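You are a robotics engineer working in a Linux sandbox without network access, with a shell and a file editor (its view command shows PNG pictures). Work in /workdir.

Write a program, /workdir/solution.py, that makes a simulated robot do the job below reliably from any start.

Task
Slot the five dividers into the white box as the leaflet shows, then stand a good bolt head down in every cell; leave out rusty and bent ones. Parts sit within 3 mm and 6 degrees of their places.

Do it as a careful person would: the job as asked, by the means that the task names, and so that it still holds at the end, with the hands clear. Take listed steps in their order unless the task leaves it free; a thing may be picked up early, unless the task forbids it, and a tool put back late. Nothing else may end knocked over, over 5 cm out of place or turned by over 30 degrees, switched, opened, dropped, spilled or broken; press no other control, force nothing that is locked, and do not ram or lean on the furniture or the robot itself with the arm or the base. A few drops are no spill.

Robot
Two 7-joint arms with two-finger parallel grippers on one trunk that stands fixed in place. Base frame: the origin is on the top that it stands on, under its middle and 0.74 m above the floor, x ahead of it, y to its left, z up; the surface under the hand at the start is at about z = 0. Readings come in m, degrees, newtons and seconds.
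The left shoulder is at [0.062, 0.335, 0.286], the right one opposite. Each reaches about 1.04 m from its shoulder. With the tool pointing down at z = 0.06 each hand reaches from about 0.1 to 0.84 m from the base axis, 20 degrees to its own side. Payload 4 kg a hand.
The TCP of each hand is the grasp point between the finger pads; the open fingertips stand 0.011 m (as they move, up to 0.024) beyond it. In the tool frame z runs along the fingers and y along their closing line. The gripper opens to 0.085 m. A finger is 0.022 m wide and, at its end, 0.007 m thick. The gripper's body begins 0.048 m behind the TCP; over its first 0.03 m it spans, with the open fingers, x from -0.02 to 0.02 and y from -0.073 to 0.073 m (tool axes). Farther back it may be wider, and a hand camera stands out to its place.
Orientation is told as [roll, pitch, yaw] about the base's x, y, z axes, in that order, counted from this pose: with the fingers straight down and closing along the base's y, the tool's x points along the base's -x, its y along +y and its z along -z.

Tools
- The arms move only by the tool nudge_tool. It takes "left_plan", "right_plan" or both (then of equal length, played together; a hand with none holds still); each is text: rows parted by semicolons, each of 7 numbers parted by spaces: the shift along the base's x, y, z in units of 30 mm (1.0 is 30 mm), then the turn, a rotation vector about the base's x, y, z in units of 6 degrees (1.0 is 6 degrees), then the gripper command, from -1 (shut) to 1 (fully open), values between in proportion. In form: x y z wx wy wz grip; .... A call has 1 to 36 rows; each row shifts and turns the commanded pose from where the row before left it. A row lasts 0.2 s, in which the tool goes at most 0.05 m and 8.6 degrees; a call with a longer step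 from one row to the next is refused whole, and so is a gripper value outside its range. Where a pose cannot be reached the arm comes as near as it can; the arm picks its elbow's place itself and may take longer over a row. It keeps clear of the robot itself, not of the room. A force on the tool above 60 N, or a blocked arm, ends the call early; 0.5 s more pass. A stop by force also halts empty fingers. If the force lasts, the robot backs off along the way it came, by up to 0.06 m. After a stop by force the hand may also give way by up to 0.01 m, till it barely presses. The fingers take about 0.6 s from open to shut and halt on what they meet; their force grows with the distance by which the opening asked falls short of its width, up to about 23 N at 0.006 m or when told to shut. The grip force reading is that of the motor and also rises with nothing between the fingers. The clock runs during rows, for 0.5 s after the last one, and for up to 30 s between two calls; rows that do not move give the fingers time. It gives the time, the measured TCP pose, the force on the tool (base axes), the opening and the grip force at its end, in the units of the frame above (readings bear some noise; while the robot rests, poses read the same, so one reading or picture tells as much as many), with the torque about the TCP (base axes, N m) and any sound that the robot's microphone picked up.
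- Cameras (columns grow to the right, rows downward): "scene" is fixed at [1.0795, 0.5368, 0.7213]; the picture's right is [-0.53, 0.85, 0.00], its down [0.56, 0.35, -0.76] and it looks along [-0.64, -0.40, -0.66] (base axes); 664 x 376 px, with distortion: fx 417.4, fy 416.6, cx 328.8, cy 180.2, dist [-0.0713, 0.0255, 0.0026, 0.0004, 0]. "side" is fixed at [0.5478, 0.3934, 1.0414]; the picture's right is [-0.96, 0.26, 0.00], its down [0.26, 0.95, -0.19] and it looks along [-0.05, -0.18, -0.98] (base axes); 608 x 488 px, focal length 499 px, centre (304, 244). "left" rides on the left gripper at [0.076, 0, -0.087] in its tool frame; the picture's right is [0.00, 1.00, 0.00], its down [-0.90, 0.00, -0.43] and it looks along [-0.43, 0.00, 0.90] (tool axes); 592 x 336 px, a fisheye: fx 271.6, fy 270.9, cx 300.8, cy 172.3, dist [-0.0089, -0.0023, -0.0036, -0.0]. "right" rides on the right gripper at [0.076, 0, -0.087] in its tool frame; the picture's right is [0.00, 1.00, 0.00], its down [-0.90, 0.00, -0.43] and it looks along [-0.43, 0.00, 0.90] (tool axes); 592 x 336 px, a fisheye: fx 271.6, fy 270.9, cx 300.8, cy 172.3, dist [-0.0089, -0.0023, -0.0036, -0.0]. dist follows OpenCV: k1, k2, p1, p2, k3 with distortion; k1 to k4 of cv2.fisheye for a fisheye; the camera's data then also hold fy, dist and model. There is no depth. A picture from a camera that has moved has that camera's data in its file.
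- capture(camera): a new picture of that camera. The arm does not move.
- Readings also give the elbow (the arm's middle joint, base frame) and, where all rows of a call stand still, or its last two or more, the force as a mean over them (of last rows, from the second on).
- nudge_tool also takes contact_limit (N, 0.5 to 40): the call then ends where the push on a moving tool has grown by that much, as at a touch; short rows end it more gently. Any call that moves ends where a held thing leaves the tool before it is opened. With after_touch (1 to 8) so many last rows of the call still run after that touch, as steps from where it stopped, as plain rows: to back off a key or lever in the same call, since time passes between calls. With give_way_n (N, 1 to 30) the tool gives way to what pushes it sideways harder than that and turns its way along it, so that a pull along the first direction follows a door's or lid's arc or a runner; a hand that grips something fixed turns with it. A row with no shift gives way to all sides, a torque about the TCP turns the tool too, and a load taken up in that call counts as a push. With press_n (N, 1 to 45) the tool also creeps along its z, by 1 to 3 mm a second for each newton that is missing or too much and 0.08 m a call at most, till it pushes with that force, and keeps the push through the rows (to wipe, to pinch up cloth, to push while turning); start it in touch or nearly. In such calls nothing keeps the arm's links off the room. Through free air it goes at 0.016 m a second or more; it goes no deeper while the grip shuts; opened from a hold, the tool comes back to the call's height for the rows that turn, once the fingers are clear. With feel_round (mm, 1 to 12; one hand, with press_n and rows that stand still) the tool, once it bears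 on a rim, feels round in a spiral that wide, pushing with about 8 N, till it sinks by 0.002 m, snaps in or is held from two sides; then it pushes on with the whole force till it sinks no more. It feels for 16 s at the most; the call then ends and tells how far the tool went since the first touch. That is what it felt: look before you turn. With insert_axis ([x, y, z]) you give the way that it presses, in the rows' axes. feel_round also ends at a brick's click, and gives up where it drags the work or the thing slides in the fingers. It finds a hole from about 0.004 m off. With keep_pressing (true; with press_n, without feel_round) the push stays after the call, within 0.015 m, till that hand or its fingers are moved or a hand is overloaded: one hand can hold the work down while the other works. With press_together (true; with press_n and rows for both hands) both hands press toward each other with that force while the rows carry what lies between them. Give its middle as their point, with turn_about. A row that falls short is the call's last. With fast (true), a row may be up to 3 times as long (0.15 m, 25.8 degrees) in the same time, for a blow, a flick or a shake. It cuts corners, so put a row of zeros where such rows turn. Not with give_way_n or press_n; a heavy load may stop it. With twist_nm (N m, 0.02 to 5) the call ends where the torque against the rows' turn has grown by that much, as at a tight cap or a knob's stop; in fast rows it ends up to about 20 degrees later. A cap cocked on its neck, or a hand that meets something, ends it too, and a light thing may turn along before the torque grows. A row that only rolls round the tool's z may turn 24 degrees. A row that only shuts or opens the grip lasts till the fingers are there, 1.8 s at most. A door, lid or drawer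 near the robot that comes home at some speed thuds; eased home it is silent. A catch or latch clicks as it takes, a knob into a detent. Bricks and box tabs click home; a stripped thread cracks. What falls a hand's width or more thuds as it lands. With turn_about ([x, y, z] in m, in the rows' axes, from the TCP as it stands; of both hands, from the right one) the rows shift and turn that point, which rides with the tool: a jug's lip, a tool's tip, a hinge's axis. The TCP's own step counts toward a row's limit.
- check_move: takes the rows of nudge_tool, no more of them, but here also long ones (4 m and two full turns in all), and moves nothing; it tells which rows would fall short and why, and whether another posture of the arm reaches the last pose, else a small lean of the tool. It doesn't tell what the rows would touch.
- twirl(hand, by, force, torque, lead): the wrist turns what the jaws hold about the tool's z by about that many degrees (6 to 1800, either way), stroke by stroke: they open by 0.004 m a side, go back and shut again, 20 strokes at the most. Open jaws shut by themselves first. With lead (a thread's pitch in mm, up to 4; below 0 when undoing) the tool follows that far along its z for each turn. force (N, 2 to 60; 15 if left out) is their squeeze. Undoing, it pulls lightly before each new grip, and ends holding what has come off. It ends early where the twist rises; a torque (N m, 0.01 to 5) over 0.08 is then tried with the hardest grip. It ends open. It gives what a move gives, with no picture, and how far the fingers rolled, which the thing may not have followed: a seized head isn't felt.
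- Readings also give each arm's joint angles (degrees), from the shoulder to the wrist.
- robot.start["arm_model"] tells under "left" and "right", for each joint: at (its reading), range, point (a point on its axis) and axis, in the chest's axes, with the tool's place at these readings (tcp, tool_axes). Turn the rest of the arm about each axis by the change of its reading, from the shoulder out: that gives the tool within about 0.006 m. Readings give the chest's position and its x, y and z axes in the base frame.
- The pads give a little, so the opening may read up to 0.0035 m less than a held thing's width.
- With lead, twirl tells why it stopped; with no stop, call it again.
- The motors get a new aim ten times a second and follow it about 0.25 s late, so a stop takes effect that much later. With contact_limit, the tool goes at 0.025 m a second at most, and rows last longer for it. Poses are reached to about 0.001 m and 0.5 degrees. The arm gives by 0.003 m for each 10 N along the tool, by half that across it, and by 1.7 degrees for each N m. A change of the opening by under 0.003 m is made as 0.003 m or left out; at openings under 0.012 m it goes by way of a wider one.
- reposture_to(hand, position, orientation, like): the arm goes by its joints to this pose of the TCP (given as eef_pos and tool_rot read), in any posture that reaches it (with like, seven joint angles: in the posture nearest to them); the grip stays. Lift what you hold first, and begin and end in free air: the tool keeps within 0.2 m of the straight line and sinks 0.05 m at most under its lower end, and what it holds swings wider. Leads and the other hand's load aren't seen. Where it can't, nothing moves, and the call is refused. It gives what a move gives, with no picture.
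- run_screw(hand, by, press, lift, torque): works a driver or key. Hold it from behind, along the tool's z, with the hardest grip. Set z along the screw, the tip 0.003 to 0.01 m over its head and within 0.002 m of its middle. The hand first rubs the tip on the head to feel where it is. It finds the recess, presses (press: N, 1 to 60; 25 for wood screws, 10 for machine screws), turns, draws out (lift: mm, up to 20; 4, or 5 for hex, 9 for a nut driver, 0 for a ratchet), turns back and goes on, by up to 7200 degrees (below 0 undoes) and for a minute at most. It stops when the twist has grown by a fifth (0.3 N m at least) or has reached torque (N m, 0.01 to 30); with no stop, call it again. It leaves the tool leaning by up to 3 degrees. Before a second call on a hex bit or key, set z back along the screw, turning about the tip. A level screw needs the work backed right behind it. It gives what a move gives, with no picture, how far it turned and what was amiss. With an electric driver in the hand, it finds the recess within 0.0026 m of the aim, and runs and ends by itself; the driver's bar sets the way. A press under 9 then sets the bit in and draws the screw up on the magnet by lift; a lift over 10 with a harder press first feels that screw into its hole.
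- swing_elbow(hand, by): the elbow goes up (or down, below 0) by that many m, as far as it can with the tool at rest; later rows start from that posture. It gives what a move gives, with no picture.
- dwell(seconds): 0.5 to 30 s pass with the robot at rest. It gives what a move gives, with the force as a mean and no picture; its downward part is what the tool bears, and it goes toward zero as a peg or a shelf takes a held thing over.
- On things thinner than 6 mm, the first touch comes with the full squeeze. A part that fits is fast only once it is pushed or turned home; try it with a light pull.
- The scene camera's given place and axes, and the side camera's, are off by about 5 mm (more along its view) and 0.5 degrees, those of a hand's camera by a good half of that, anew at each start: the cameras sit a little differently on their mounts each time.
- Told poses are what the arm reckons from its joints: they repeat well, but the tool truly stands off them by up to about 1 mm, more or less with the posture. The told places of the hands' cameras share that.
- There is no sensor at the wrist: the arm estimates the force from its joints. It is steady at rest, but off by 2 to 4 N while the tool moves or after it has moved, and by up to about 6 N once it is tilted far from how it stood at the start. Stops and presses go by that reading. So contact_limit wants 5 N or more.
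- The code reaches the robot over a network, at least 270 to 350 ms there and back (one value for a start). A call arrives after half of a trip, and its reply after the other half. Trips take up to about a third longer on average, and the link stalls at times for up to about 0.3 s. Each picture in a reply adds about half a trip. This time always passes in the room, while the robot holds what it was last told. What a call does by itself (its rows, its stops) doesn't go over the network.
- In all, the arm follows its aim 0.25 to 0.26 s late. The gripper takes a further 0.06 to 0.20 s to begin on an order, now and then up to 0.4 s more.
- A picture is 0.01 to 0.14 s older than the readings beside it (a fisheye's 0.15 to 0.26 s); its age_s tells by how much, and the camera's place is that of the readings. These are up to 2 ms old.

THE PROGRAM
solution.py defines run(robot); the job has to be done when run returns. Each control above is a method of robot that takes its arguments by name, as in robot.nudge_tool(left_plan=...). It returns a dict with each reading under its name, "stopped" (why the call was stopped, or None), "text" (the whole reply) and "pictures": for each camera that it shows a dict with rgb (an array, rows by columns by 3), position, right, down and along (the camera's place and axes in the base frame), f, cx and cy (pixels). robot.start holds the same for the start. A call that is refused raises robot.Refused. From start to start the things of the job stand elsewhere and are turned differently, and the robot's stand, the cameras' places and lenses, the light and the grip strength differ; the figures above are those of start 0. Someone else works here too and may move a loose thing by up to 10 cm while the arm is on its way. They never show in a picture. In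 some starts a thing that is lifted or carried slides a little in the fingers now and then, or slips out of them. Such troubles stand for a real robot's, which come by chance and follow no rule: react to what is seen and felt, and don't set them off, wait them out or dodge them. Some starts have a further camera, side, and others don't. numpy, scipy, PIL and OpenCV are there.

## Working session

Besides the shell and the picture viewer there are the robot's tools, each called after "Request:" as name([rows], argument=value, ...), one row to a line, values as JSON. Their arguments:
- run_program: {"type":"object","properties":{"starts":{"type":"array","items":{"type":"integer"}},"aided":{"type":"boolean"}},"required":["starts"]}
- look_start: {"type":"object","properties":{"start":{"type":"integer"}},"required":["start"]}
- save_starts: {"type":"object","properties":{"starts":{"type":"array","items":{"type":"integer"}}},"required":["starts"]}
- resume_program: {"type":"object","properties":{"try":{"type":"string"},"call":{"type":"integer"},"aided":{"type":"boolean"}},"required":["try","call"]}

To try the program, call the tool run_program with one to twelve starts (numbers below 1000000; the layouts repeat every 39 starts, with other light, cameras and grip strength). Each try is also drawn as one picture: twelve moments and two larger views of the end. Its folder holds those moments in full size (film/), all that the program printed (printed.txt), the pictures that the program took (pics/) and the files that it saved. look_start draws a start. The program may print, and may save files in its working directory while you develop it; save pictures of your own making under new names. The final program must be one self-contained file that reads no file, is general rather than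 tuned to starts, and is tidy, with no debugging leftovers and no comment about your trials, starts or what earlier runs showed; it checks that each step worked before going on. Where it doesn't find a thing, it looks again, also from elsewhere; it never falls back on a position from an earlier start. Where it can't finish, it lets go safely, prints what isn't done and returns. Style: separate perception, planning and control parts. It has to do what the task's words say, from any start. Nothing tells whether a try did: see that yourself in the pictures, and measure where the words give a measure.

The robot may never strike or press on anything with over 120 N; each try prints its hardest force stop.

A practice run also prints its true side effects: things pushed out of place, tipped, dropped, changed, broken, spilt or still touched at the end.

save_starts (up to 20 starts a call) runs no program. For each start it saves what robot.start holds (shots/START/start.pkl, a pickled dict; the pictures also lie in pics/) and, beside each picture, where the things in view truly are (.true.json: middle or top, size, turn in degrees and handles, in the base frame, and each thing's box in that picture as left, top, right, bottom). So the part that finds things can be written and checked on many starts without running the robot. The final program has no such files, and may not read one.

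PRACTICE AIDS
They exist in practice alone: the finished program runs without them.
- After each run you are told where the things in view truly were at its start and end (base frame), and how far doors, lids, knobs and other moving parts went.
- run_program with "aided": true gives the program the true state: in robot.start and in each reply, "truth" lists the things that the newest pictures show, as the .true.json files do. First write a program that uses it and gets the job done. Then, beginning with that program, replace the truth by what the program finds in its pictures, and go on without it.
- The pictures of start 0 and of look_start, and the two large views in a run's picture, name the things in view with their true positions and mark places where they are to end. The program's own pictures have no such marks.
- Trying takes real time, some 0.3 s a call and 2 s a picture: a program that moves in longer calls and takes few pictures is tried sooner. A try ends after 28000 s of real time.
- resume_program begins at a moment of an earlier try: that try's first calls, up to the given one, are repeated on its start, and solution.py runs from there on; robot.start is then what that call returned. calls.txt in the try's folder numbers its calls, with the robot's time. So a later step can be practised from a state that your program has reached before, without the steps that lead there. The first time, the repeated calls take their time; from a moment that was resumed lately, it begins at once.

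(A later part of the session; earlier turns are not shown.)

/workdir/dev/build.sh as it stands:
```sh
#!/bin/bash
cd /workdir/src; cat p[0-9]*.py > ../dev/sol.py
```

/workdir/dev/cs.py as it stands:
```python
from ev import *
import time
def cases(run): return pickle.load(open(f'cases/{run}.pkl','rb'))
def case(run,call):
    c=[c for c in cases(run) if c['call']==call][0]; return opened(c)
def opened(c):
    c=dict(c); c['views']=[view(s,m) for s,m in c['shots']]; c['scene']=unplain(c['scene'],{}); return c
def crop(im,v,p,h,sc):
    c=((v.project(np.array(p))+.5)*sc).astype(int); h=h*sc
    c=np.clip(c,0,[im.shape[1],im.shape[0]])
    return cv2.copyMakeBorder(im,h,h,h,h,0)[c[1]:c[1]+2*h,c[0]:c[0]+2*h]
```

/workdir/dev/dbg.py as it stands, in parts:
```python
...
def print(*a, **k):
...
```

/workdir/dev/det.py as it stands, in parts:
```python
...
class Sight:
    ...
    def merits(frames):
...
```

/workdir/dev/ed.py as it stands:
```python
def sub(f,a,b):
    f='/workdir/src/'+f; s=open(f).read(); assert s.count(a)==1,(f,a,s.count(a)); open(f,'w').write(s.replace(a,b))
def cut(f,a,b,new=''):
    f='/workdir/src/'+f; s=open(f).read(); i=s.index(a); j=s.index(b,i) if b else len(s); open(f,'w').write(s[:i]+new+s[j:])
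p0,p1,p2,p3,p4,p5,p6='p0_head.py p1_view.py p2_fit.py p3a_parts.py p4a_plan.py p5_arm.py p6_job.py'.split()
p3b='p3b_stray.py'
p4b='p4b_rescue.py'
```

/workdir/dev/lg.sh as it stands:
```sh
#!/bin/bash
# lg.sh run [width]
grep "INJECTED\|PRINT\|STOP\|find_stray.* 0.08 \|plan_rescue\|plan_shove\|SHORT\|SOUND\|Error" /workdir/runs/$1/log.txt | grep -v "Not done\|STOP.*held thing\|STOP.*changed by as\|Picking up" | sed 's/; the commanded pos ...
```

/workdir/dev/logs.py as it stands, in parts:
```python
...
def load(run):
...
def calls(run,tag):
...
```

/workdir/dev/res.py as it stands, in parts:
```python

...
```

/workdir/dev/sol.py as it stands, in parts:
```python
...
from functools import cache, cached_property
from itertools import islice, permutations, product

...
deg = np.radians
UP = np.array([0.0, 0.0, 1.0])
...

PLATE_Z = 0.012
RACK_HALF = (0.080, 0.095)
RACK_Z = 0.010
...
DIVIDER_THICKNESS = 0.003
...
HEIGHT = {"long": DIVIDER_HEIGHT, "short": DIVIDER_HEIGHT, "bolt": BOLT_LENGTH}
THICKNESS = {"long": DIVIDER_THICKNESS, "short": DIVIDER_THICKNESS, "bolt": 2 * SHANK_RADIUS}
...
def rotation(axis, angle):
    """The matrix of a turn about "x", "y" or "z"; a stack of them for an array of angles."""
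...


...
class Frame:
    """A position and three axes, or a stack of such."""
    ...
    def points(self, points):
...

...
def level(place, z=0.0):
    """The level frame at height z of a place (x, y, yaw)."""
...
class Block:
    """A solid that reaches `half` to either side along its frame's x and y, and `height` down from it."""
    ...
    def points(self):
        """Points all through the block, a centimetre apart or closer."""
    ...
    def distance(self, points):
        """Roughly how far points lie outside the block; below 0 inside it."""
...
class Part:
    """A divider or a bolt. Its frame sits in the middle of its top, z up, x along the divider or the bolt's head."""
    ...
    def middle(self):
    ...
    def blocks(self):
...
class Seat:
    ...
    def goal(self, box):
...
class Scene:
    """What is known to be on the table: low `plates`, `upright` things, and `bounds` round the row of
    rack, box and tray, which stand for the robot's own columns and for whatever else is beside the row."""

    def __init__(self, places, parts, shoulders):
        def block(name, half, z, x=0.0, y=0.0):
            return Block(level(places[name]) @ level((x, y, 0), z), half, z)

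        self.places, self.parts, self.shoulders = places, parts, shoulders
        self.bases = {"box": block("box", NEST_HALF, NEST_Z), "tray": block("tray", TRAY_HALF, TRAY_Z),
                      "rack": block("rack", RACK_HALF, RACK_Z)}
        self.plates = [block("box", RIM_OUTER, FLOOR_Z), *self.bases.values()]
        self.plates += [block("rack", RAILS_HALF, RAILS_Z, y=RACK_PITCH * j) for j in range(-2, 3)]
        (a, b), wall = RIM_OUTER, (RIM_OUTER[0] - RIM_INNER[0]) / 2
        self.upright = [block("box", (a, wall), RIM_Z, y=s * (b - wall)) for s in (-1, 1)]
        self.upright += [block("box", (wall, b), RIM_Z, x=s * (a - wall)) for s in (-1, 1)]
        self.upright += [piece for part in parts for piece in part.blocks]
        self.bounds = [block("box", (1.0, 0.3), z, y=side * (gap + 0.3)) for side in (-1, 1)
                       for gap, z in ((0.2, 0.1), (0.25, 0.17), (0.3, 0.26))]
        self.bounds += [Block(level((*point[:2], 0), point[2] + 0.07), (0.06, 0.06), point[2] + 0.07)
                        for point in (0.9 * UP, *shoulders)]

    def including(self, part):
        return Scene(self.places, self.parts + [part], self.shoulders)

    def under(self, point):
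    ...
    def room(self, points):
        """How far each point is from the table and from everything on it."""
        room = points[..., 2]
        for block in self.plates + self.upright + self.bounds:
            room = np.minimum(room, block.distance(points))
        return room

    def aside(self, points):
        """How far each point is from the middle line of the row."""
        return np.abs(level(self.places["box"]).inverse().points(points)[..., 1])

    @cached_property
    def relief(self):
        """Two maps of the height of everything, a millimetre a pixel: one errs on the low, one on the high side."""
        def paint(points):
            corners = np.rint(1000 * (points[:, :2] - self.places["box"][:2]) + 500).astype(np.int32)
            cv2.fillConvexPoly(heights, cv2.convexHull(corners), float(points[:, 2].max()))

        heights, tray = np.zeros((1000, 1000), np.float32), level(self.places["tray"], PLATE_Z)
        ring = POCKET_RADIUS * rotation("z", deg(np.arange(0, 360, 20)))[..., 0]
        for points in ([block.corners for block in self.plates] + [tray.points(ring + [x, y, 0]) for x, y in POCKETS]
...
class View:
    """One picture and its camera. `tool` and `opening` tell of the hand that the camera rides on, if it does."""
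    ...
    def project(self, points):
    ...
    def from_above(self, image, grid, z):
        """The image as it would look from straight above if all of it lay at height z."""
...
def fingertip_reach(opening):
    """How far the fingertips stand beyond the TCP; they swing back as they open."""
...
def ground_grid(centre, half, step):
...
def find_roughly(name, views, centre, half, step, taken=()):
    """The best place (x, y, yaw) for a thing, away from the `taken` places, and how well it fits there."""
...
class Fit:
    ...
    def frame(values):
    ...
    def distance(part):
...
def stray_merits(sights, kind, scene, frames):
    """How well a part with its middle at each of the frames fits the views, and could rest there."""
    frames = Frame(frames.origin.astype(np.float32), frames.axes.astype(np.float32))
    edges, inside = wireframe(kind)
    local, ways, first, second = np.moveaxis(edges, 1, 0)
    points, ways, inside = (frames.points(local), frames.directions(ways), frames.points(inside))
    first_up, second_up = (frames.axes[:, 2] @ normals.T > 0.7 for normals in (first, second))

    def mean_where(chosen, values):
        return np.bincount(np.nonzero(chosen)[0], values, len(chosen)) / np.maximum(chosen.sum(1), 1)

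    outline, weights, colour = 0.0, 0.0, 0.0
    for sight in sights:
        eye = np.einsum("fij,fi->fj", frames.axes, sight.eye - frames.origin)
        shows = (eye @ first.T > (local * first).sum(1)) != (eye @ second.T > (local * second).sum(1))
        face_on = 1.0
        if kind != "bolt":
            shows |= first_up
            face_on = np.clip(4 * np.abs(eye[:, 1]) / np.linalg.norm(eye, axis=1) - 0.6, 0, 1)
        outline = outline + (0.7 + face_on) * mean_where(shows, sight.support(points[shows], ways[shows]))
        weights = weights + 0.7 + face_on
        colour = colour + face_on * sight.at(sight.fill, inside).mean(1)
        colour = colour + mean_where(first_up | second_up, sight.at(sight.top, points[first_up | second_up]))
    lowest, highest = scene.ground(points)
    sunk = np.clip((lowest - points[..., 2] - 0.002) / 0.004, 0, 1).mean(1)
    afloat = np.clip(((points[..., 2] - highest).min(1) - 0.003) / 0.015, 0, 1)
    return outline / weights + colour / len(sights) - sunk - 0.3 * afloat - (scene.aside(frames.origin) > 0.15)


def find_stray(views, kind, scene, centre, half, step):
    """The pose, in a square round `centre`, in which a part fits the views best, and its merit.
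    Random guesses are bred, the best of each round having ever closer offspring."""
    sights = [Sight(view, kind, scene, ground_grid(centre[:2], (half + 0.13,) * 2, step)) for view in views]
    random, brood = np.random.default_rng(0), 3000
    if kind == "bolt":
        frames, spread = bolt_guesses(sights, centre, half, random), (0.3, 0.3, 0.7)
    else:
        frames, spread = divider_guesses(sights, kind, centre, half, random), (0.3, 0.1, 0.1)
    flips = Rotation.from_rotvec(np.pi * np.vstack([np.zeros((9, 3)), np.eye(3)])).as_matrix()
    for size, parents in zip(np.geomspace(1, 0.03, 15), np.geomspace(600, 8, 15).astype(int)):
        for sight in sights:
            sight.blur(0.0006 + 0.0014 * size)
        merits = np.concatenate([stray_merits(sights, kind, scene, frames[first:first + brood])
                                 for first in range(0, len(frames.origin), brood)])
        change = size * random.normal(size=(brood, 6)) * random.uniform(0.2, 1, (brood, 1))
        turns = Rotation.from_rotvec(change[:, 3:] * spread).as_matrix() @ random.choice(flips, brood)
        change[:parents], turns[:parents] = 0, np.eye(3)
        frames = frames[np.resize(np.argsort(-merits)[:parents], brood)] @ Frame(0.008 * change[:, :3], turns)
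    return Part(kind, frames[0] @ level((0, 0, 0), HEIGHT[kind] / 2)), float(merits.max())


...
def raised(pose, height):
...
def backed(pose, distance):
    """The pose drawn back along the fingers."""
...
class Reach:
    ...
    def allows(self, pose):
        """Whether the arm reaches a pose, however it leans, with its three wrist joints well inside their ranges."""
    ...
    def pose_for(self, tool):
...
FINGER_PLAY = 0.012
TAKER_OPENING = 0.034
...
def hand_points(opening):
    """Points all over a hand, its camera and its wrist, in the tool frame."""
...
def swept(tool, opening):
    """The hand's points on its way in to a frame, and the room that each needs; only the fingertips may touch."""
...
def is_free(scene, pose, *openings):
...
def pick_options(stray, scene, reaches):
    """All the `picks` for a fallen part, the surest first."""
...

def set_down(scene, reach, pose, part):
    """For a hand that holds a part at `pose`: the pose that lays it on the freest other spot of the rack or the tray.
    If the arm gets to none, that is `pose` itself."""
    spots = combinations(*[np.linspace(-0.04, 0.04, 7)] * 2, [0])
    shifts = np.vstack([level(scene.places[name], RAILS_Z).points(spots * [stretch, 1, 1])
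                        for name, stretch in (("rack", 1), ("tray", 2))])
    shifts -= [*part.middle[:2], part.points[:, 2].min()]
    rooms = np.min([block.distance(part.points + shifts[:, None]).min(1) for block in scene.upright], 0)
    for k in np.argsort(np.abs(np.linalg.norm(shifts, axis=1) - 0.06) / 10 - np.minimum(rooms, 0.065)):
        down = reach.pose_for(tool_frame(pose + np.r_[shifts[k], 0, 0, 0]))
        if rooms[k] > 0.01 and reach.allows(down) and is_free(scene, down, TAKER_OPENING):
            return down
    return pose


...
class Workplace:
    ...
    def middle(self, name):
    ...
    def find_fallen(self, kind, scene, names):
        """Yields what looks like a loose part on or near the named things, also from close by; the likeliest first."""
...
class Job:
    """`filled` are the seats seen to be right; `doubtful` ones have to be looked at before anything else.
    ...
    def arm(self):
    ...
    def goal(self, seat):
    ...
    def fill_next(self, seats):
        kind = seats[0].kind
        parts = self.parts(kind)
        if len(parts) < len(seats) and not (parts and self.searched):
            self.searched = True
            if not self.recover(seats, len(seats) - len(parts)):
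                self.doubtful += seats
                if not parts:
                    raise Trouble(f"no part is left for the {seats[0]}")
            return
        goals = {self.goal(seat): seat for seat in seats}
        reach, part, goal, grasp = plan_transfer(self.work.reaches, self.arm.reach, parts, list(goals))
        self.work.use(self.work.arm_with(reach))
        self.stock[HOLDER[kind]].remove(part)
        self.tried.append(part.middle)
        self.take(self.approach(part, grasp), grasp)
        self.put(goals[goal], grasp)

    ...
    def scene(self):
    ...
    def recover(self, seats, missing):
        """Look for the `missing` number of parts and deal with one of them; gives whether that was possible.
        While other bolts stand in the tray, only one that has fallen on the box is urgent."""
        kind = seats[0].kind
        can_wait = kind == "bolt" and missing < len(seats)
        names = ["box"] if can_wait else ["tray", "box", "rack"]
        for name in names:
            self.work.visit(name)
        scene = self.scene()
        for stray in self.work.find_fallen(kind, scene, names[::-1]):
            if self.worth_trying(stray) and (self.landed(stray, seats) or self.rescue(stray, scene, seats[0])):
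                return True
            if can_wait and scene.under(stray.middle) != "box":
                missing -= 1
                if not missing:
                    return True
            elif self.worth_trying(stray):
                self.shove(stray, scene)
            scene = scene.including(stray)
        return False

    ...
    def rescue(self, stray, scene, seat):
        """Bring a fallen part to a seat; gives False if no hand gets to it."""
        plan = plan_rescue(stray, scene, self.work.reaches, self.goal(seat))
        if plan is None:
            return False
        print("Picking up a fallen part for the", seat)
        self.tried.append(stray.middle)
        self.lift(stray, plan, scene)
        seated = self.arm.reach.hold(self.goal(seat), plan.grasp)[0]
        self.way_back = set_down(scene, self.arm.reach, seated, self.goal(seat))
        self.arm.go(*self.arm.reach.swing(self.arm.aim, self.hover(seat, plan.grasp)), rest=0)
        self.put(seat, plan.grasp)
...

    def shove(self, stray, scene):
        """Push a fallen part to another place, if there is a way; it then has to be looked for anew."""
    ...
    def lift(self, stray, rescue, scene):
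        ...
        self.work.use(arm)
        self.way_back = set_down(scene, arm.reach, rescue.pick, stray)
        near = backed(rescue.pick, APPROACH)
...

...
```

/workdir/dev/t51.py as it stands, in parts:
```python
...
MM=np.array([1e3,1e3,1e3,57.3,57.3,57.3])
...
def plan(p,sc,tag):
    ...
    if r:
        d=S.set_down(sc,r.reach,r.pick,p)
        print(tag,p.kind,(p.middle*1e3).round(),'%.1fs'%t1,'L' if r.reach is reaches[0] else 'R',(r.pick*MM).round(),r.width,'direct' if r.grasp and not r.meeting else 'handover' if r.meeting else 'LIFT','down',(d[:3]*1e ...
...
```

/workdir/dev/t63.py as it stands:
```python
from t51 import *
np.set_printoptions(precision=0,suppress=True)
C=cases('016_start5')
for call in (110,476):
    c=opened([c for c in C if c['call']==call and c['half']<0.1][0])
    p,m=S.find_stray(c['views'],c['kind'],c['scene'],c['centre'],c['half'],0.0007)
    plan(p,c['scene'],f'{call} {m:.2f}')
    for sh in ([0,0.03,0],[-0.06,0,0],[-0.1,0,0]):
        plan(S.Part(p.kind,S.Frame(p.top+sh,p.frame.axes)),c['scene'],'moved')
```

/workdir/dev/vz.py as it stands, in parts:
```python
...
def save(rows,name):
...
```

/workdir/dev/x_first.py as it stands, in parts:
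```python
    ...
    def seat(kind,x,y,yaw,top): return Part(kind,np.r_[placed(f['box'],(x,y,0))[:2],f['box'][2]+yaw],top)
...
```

```bash
cd /workdir/dev; python - <<'E'
from ed import *
sub(p3b,'''    return Part(kind, frames[0] @ level((0, 0, 0), HEIGHT[kind] / 2)), float(merits.max())
''','''    middle = frames[0] if kind == "bolt" or frames[0].origin[2] > 0.004 else flat_on_table(frames[0])
    return Part(kind, middle @ level((0, 0, 0), HEIGHT[kind] / 2)), float(merits.max())
''')
sub(p3b,'''def find_stray(views''','''def flat_on_table(middle):
    """The frame of a divider's middle, turned and lowered till one of its faces lies on the table."""
    face_up = Frame(np.zeros(3), rotation("x", np.copysign(np.pi / 2, middle.axes[2, 1])))
    return level((*middle.origin[:2], middle.yaw), DIVIDER_THICKNESS / 2) @ face_up


def find_stray(views''')
sub(p3b," - 0.3 * afloat - (scene.aside(frames.origin) > 0.15)"," - 0.3 * afloat - scene.is_remote(frames.origin)")
sub(p0,'''        self.bounds += [Block(level((*point[:2], 0), point[2] + 0.07), (0.06, 0.06), point[2] + 0.07)
                        for point in (0.9 * UP, *shoulders)]
''','''        self.columns = [Block(level((*point[:2], 0), point[2] + 0.07), (0.06, 0.06), point[2] + 0.07)
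                        for point in (0.9 * UP, *shoulders)]
''')
sub(p0,'''    """What is known to be on the table: low `plates`, `upright` things, and `bounds` round the row of
    rack, box and tray, which stand for the robot's own columns and for whatever else is beside the row."""
''','''    """What is known to be on the table: low `plates`, `upright` things, the robot's own `columns`,
    and `bounds` that stand for whatever is beside the row of rack, box and tray."""
''')
sub(p0,"self.plates + self.upright + self.bounds:","self.plates + self.upright + self.columns + self.bounds:")
sub(p0,'''    @cached_property
    def relief''','''    def is_remote(self, points):
        """Whether each point is too far from the row, or too near the robot, for a part to have fallen there."""
        return (self.aside(points) > 0.15) | np.any([column.distance(points) < 0.01 for column in self.columns], 0)

    @cached_property
    def relief''')
E
./build.sh; python t63.py
```

```text
110 0.37 short [691. 290.   2.] NO PLAN 0.2s shove [array([ 622.,  281.,   25.,    0.,    0., -181.]), array([689., 280.,  25.])] 0.8s
moved short [691. 320.   2.] NO PLAN 0.2s shove [array([ 622.,  311.,   25.,    0.,    0., -271.]), array([689., 310.,  25.])] 1.6s
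moved short [631. 290.   2.] NO PLAN 0.2s shove [array([ 563.,  286.,   25.,    0.,    0., -271.]), array([630., 285.,  25.])] 1.0s
moved short [591. 290.   2.] NO PLAN 0.3s shove [array([ 660.,  293.,   25.,    0.,    0., -271.]), array([593., 295.,  25.])] 1.6s
476 0.46 short [692. 290.   2.] NO PLAN 0.2s shove [array([ 623.,  296.,   25.,    0.,    0., -271.]), array([690., 295.,  25.])] 0.8s
moved short [692. 320.   2.] NO PLAN 0.2s shove [array([623., 318.,  29.,   0.,  20., -91.]), array([690., 317.,  29.])] 1.6s
moved short [632. 290.   2.] NO PLAN 0.2s shove [array([ 563.,  296.,   25.,    0.,    0., -271.]), array([630., 295.,  25.])] 1.0s
moved short [592. 290.   2.] NO PLAN 0.3s shove [array([ 660.,  294.,   25.,    0.,    0., -271.]), array([593., 295.,  25.])] 1.5s
```

```bash
cd /workdir/dev; cat > t64.py <<'E'
from t51 import *
np.set_printoptions(precision=1,suppress=True)
C=cases('016_start5')
c=opened([c for c in C if c['call']==476 and c['half']<0.1][0]); sc=c['scene']
p=S.Part('short',S.flat_on_table(S.Frame(np.array([0.592,0.29,0]),S.rotation('x',1.5)))@S.level((0,0,0),0.024))
print(p.middle*1e3,p.frame.axes)
for w in (0.048,):
  for depth in (0.0015,):
    tool=S.Frame(p.middle+[0,0,S.fingertip_reach(w)-depth],S.TOOL_DOWN)
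    print('self',p.blocks[-1].distance(tool.points(S.hand_points(w))).min())
    for r in reaches:
        pose=r.pose_for(tool); print(pose*MM,[r.allows(x) for x in (pose,S.backed(pose,0.05),S.raised(pose,0.17))])
        for o in (w,w+0.012):
            pts,need=S.swept(tool,o); d=sc.room(pts)-need; print(o,d.min()*1e3,pts[d.argmin()]*1e3)
print(len(list(S.pick_options(p,sc,reaches))))
E
python t64.py
```

```text
[592.  290.    1.5] [[ 1.  0.  0.]
 [ 0.  0. -1.]
 [ 0.  1.  0.]]
self 5.421010862427522e-18
[ 592.   290.    20.7    0.     0.  -360. ] [np.False_, np.False_, np.False_]
0.048 -4.452711305004844 [611.  365.   90.7]
0.06 -4.2751355458141 [573.  222.5  59.3]
[592.  290.   20.7   0.    0.    0. ] [False, False, False]
0.048 -4.452711305004844 [611.  365.   90.7]
0.06 -4.2751355458141 [573.  222.5  59.3]
0
```

```bash
cd /workdir; python - <<'E'
import json,glob
f=sorted(glob.glob('shots/0/pics/*scene*.true.json'))[0]
d=json.load(open(f)); print(type(d), list(d)[:5] if isinstance(d,dict) else '')
T=d if isinstance(d,list) else d.get('things')
print(set(t['name'] for t in T))
E
grep -l leaflet dev/*.py | head; python - <<'E'
import cv2,numpy as np,glob
fs=sorted(glob.glob('/workdir/shots/*/pics/*side.png'))
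print(len(fs))
ims=[cv2.resize(cv2.imread(f),(243,195)) for f in fs[:20]]
while len(ims)%5: ims.append(ims[0]*0)
cv2.imwrite('/workdir/view/a.png',np.vstack([np.hstack(ims[i:i+5]) for i in range(0,len(ims),5)]))
E
```

```text
<class 'dict'> ['time_s', 'things']
{'short divider', 'long divider', 'bright long bolt'}
39
```

View /workdir/view/a.png

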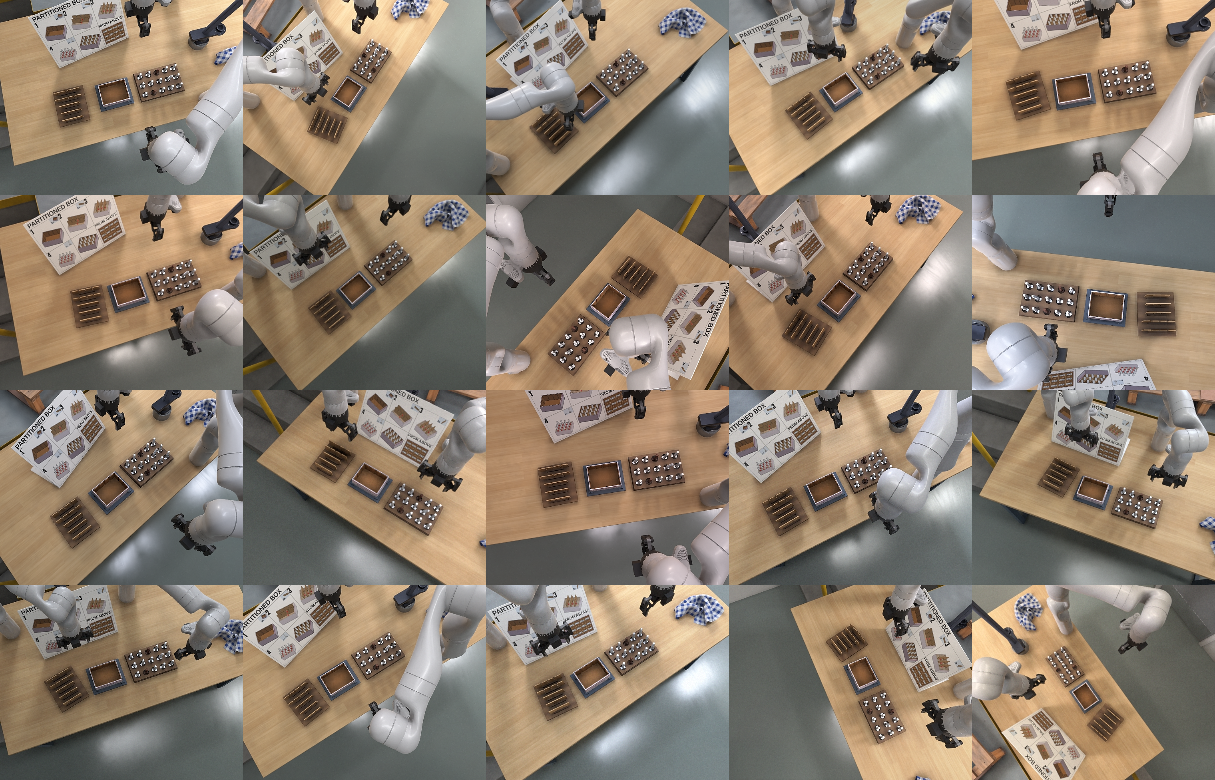

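```bash
cd /workdir; python - <<'E'
import cv2,numpy as np
a=cv2.imread('shots/0/pics/000_scene.png'); b=cv2.imread('shots/0/pics/000_side.png')
print(a.shape,b.shape)
a=cv2.resize(a[20:260,0:300],None,fx=2,fy=2,interpolation=cv2.INTER_CUBIC); b=cv2.resize(b[0:240,60:360],None,fx=2,fy=2,interpolation=cv2.INTER_CUBIC)
cv2.imwrite('view/a.png',np.hstack([a,b]))
E
```

```text
(376, 664, 3) (488, 608, 3)
```

View /workdir/view/a.png

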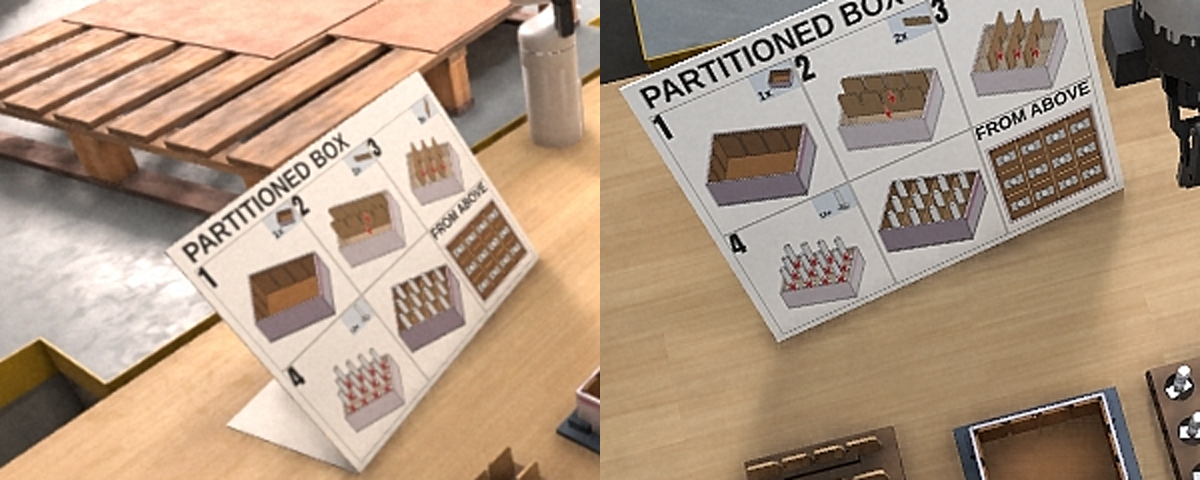

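```bash
cd /workdir/dev; python - <<'E'
from cs import *
from scipy.optimize import least_squares
st=pickle.load(open('/workdir/shots/0/start.pkl','rb'))
A,B=S.View(st['pictures']['scene']),S.View(st['pictures']['side'])
P=[]
for a,b in (((168,252),(17,91)),((360,472),(178,343)),((540,257),(524,190))):
    a=np.array(a)/2+[0,20]; b=np.array(b)/2+[60,0]
    r=least_squares(lambda p:np.r_[A.project(p)-a,B.project(p)-b],[0.5,0,0]); P.append(r.x); print(r.x*1e3,r.fun)
n=np.cross(P[0]-P[1],P[2]-P[1]); n/=np.linalg.norm(n); print(n*100,np.degrees(np.arcsin(n[2])))
# white pixels beside the row, all layouts
import glob
res=[]
for s in range(39):
    st=pickle.load(open(f'/workdir/shots/{s}/start.pkl','rb')); v=S.View(st['pictures']['side'] if 'side' in st['pictures'] else st['pictures']['scene'])
    T=json.load(open(glob.glob(f'/workdir/shots/{s}/pics/*scene*.true.json')[0]))['things'] if 0 else None
    box=S.find_roughly('box',[S.View(st['pictures']['scene']),v],*S.WORKTOP,0.003)[0]
    g=S.level(box).points(np.dstack([S.ground_grid((0,0),(0.4,0.35),0.003),np.zeros((235,267))]).reshape(-1,3)).reshape(235,267,3)
    im=np.clip(v.from_above(v.rgb,g[...,:2],0),0,255).astype(np.uint8)
    for y in (-0.17,0.17): im[int(117+y/0.003),::3]=(255,0,0)
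    res.append(cv2.resize(im,(150,132),interpolation=cv2.INTER_AREA))
res.append(res[0]*0)
from PIL import Image
Image.fromarray(np.vstack([np.hstack(res[i:i+8]) for i in range(0,40,8)])).save('/workdir/view/a.png')
E
```

```text
[ 801.1 -183.6  273.1] [-2.7 -1.3  2.   1.6]
[773.3 -36.2  17.7] [-1.5 -0.5  1.1  1.1]
[ 367.5 -109.4   19.7] [-1.2 -0.4  0.6  0.7]
[ 15.1 -84.9 -50.6] -30.42493787096604
```

View /workdir/view/a.png

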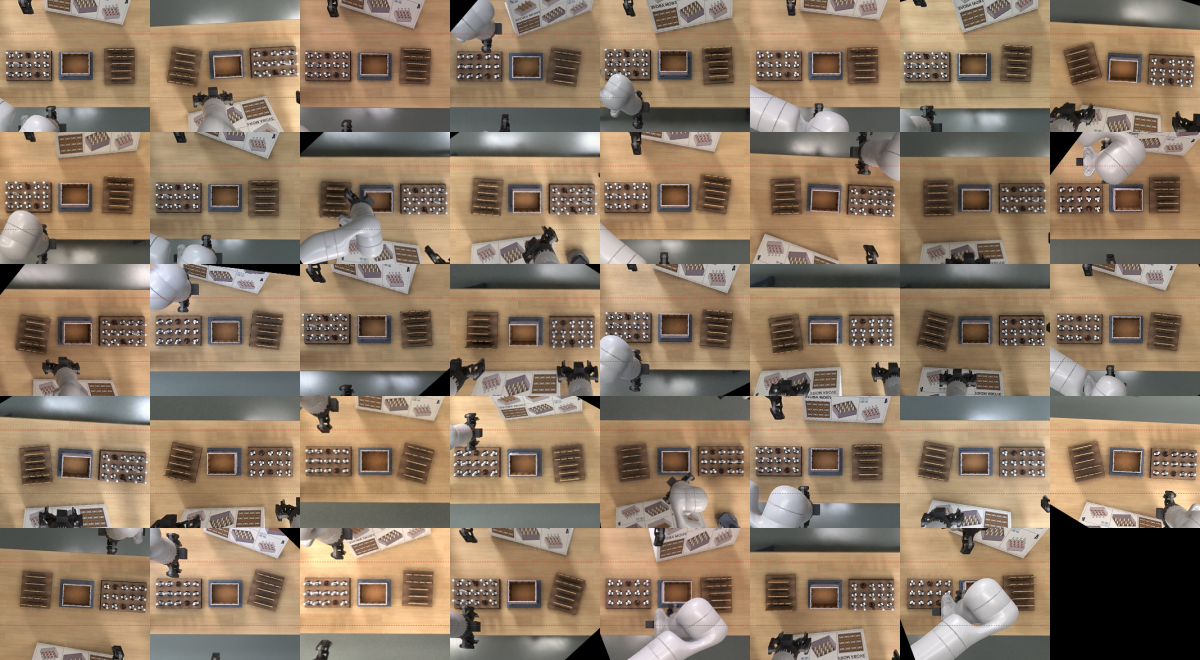

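```bash
cd /workdir/dev; python - <<'E'
from ed import *
sub(p0,'''        self.bounds = [block("box", (1.0, 0.3), z, y=side * (gap + 0.3)) for side in (-1, 1)
                       for gap, z in ((0.2, 0.1), (0.25, 0.17), (0.3, 0.26))]
''','')
sub(p0,'''    """What is known to be on the table: low `plates`, `upright` things, the robot's own `columns`,
    and `bounds` that stand for whatever is beside the row of rack, box and tray."""
''','''    """What is known to be on the table: low `plates`, `upright` things, and the robot's own `columns`."""
''')
sub(p0,'''        """How far each point is from the table and from everything on it."""
        room = points[..., 2]
        for block in self.plates + self.upright + self.columns + self.bounds:
''','''        """How far each point is from the table, from everything on it, and from the space to
        either side of the row of rack, box and tray in which the leaflet may lean."""
        z = points[..., 2]
        room = np.minimum(z, np.maximum(LEAFLET_GAP + np.tan(LEAFLET_LEAN) * z - self.aside(points), z - LEAFLET_Z))
        for block in self.plates + self.upright + self.columns:
''')
sub(p0,'''PLATE_Z = 0.012
''','''LEAFLET_GAP = 0.18
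LEAFLET_LEAN = deg(29)
LEAFLET_Z = 0.27

PLATE_Z = 0.012
''')
E
./build.sh; python t63.py
```

```text
110 0.37 short [691. 290.   2.] NO PLAN 0.2s shove [array([ 760.,  293.,   25.,    0.,    0., -181.]), array([725., 294.,  25.])] 0.2s
moved short [691. 320.   2.] NO PLAN 0.2s shove [array([ 623.,  316.,   25.,    0.,    0., -181.]), array([690., 315.,  25.])] 1.4s
moved short [631. 290.   2.] 0.4s L [ 631.  290.   21.   -0.    0. -181.] 0.048 LIFT down [631. 290.  21.]
moved short [591. 290.   2.] 0.2s L [ 624.  289.   21.   -0.    0. -181.] 0.048 handover down [624. 289.  21.]
476 0.46 short [692. 290.   2.] NO PLAN 0.2s shove [array([ 760.,  294.,   25.,    0.,    0., -181.]), array([725., 294.,  25.])] 0.1s
moved short [692. 320.   2.] NO PLAN 0.2s shove [array([ 623.,  326.,   25.,    0.,    0., -271.]), array([690., 325.,  25.])] 1.2s
moved short [632. 290.   2.] 0.4s L [ 632.  290.   21.    0.    0. -181.] 0.048 LIFT down [632. 290.  21.]
moved short [592. 290.   2.] 0.2s L [ 624.  289.   21.    0.    0. -181.] 0.048 handover down [624. 289.  21.]
```

```bash
cd /workdir/dev; python - <<'E'
from ed import *
sub(p0,"from itertools import islice,","from itertools import chain, islice,")
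sub(p0,'''    def including(self, part):
        return Scene(self.places, self.parts + [part], self.shoulders)
''','''    def including(self, *parts):
        return Scene(self.places, [*self.parts, *parts], self.shoulders)
''')
sub(p6,'''        scene = self.scene()
        for stray in self.work.find_fallen(kind, scene, names[::-1]):
            if self.worth''','''        fallen = self.work.find_fallen(kind, self.scene(), names[::-1])
        likeliest = list(islice(fallen, missing))
        for stray in chain(likeliest, fallen):
            scene = self.scene().including(*(other for other in likeliest if other is not stray))
            if self.worth''')
sub(p6,'''                self.shove(stray, scene)
            scene = scene.including(stray)
''','''                self.shove(stray, scene)
''')
sub(p6,'''                if not parts:
                    raise''','''                if not parts:
                    self.tried.clear()
                    raise''')
sub(p4b,'''def set_down(scene, reach, pose, part):
    """For a hand that holds a part at `pose`: the pose that lays it on the freest other spot of the rack or the tray.
    If the arm gets to none, that is `pose` itself."""''','''def set_down(scene, reach, pose, width, part):
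    """For a hand at `pose` that holds a part where it is this wide: the pose that lays the part on the freest
    other spot of the rack or the tray. If the arm gets to none, that is `pose` itself."""''')
sub(p4b,"is_free(scene, down, TAKER_OPENING):\n            return down","is_free(scene, down, width + 2 * FINGER_PLAY):\n            return down")
sub(p6,"set_down(scene, self.arm.reach, seated, self.goal(seat))","set_down(scene, self.arm.reach, seated, THICKNESS[seat.kind], self.goal(seat))")
sub(p6,"set_down(scene, arm.reach, rescue.pick, stray)","set_down(scene, arm.reach, rescue.pick, rescue.width, stray)")
E
sed -i 's/S.set_down(sc,r.reach,r.pick,p)/S.set_down(sc,r.reach,r.pick,r.width,p)/' t51.py; ./build.sh; python t63.py | grep LIFT; grep -n "^\[5[0-9]\]\|^\[6[0-9]\]" ../runs/016_start5/log.txt | cut -c1-120 | head; sed -n 50,58p ../runs/016_start5/calls.txt | cut -c1-100; grep -n "^\[20[0-9]\]" ../runs/016_start5/log.txt | cut -c1-120 | head
```

```text
moved short [631. 290.   2.] 0.4s L [ 631.  290.   21.   -0.    0. -181.] 0.048 LIFT down [631. 290.  21.]
moved short [632. 290.   2.] 0.4s L [ 632.  290.   21.    0.    0. -181.] 0.048 LIFT down [737. 205.  46.]
27:[51]   feel [ 0.55 -0.29 -0.1   0.   -0.1   0.05] [-1.4, 0.0, -1.2] 0.0248
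28:[52]   pinch left 0.0027 [-1.5, 0.1, -1.1] [ 0.45 -0.19 -0.4   0.   -0.1   0.05]
29:[54] INJECTED [668.5  219.9  154.3   -3.4    1.5  140.61]
30:[54] PRINT Trouble: injected drop
31:[59]   accept box True [0.525, 0.1692, -0.0079] [1. 1.] [64 41]
32:[59]   find_seated_divider None
33:[61]   accept box True [0.5251, 0.1694, -0.006] [1. 1.] [70 48]
34:[61]   find_seated_divider None
35:[65]   accept rack True [0.7226, 0.1673, -0.0272] [0.95 0.85] [100 120]
36:[65]   find_racked_dividers ['short', 'short']
50 117.3 s nudge_tool
51 119.2 s nudge_tool
52 120.9 s nudge_tool
53 122.8 s nudge_tool
54 126.2 s nudge_tool
55 128.0 s nudge_tool
56 132.3 s nudge_tool
57 135.5 s nudge_tool
58 139.1 s nudge_tool
```

```bash
cd /workdir/dev; cat > nobolt.py <<'E'

_fa = Job.fill_all; Job.fill_all = lambda s, seats: True if seats[0].kind == 'bolt' else _fa(s, seats)
E
cat sol.py dbg.py inj.py nobolt.py res.py > ../solution.py; echo "_P = {'long': 0.08, 'short': 0.08, 'bolt': 0.22}; _WINDOW = (1.5, 3.2); MOST_FAILURES = 12; _RESUME=('016_start5',65)" >> ../solution.py
```

```text
(no output)
```

Request:
resume_program(try="016_start5", call=65, aided=true)

```text
start 5: the program ran to its end; ended at 648 s after 192 calls; force stops 0; side effects: none; picture: runs/017_start5/film.png
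truly, at the start (base frame, m): short divider middle [0.724, 0.24, 0.036], turned 179.0 degrees; short divider middle [0.724, 0.204, 0.036], turned 179.0 degrees; short divider middle [0.723, 0.168, 0.036], turned 179.0 degrees; long divider middle [0.722, 0.132, 0.036], turned 179.0 degrees; long divider middle [0.721, 0.096, 0.036], turned 179.0 degrees; bright long bolt middle [0.372, 0.22, 0.046], turned 169.0 degrees; bright long bolt middle [0.28, 0.22, 0.046], turned 162.0 degrees; bright long bolt middle [0.234, 0.22, 0.046], turned 170.0 degrees; bright long bolt middle [0.188, 0.22, 0.046], turned -168.0 degrees; bright long bolt middle [0.372, 0.17, 0.046], turned 167.0 degrees; bright long bolt middle [0.326, 0.17, 0.046], turned -170.0 degrees; bright long bolt middle [0.28, 0.17, 0.046], turned 169.0 degrees; bright long bolt middle [0.188, 0.17, 0.046], turned -179.0 degrees; bright long bolt middle [0.372, 0.12, 0.046], turned -161.0 degrees; bright long bolt middle [0.326, 0.12, 0.046], turned 155.0 degrees; bright long bolt middle [0.234, 0.12, 0.046], turned 161.0 degrees
truly, at the end (base frame, m): short divider middle [0.525, 0.171, 0.038], turned -90.0 degrees; short divider middle [0.559, 0.17, 0.038], turned 90.0 degrees; short divider middle [0.492, 0.17, 0.038], turned 90.0 degrees; long divider middle [0.525, 0.187, 0.038], turned 180.0 degrees; long divider middle [0.525, 0.154, 0.038], turned 180.0 degrees; bright long bolt middle [0.372, 0.22, 0.046], turned 169.0 degrees; bright long bolt middle [0.28, 0.22, 0.046], turned 162.0 degrees; bright long bolt middle [0.234, 0.22, 0.046], turned 170.0 degrees; bright long bolt middle [0.188, 0.22, 0.046], turned -168.0 degrees; bright long bolt middle [0.372, 0.17, 0.046], turned 167.0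 degrees; bright long bolt middle [0.326, 0.17, 0.046], turned -170.0 degrees; bright long bolt middle [0.28, 0.17, 0.046], turned 169.0 degrees; bright long bolt middle [0.188, 0.17, 0.046], turned -179.0 degrees; bright long bolt middle [0.372, 0.12, 0.046], turned -161.0 degrees; bright long bolt middle [0.326, 0.12, 0.046], turned 155.0 degrees; bright long bolt middle [0.234, 0.12, 0.046], turned 161.0 degrees
```

```bash
cd /workdir; dev/lg.sh 017_start5 190 | grep -v SHORT | head -30
```

```text
[54] INJECTED [668.5 219.9 154.3 -3.4 1.5 140.61]
[54] Trouble: injected drop
[110] find_stray short 0.08 merit 0.38 [691. 290. 2.] tilt 90 TRUE short [0.692, 0.29, 0.002] yaw 179.0 tilt 90
[110] plan_rescue None
[110] plan_shove [[759, 295, 25, 0, 0, -180.0], [724, 295, 25, 0, 0, -180.0]]
[113] Trouble: no hand got to a fallen part, so it was pushed along
[165] find_stray short 0.08 merit 0.4 [661. 289. 2.] tilt 90 TRUE short [0.661, 0.289, 0.002] yaw -180.0 tilt 90
[165] plan_rescue left [ 628.1 289.09 20.75 -0. 0. -180.02] 0.048 grasp [[589, 191, 188, -45, -7, -342.0], [540, 137, 189, 45, -0, 25.0]]
[208] Trouble: stopped in row 4 (left hand): the held thing left the tool
```

```bash
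cd /workdir/dev; cat sol.py dbg.py > ../solution.py; cat > sm.sh <<'E'
#!/bin/bash
# sm.sh try-prefix: one line per start
for r in $(ls -d /workdir/runs/$1_* | sort -t t -k3 -n); do echo "$(basename $r) calls $(wc -l < $r/calls.txt) slips $(grep -c 'STOP.*held thing' $r/log.txt) troubles $(grep -c 'PRINT Trouble' $r/log.txt) rescues $(grep -c plan_rescue $r/log.txt) shoves $(grep -c plan_shove $r/log.txt) $(grep -c 'PRINT All five' $r/log.txt | sed 's/1/done/; s/0/NOT DONE/')"; done
E
chmod +x sm.sh
```

```text
(no output)
```

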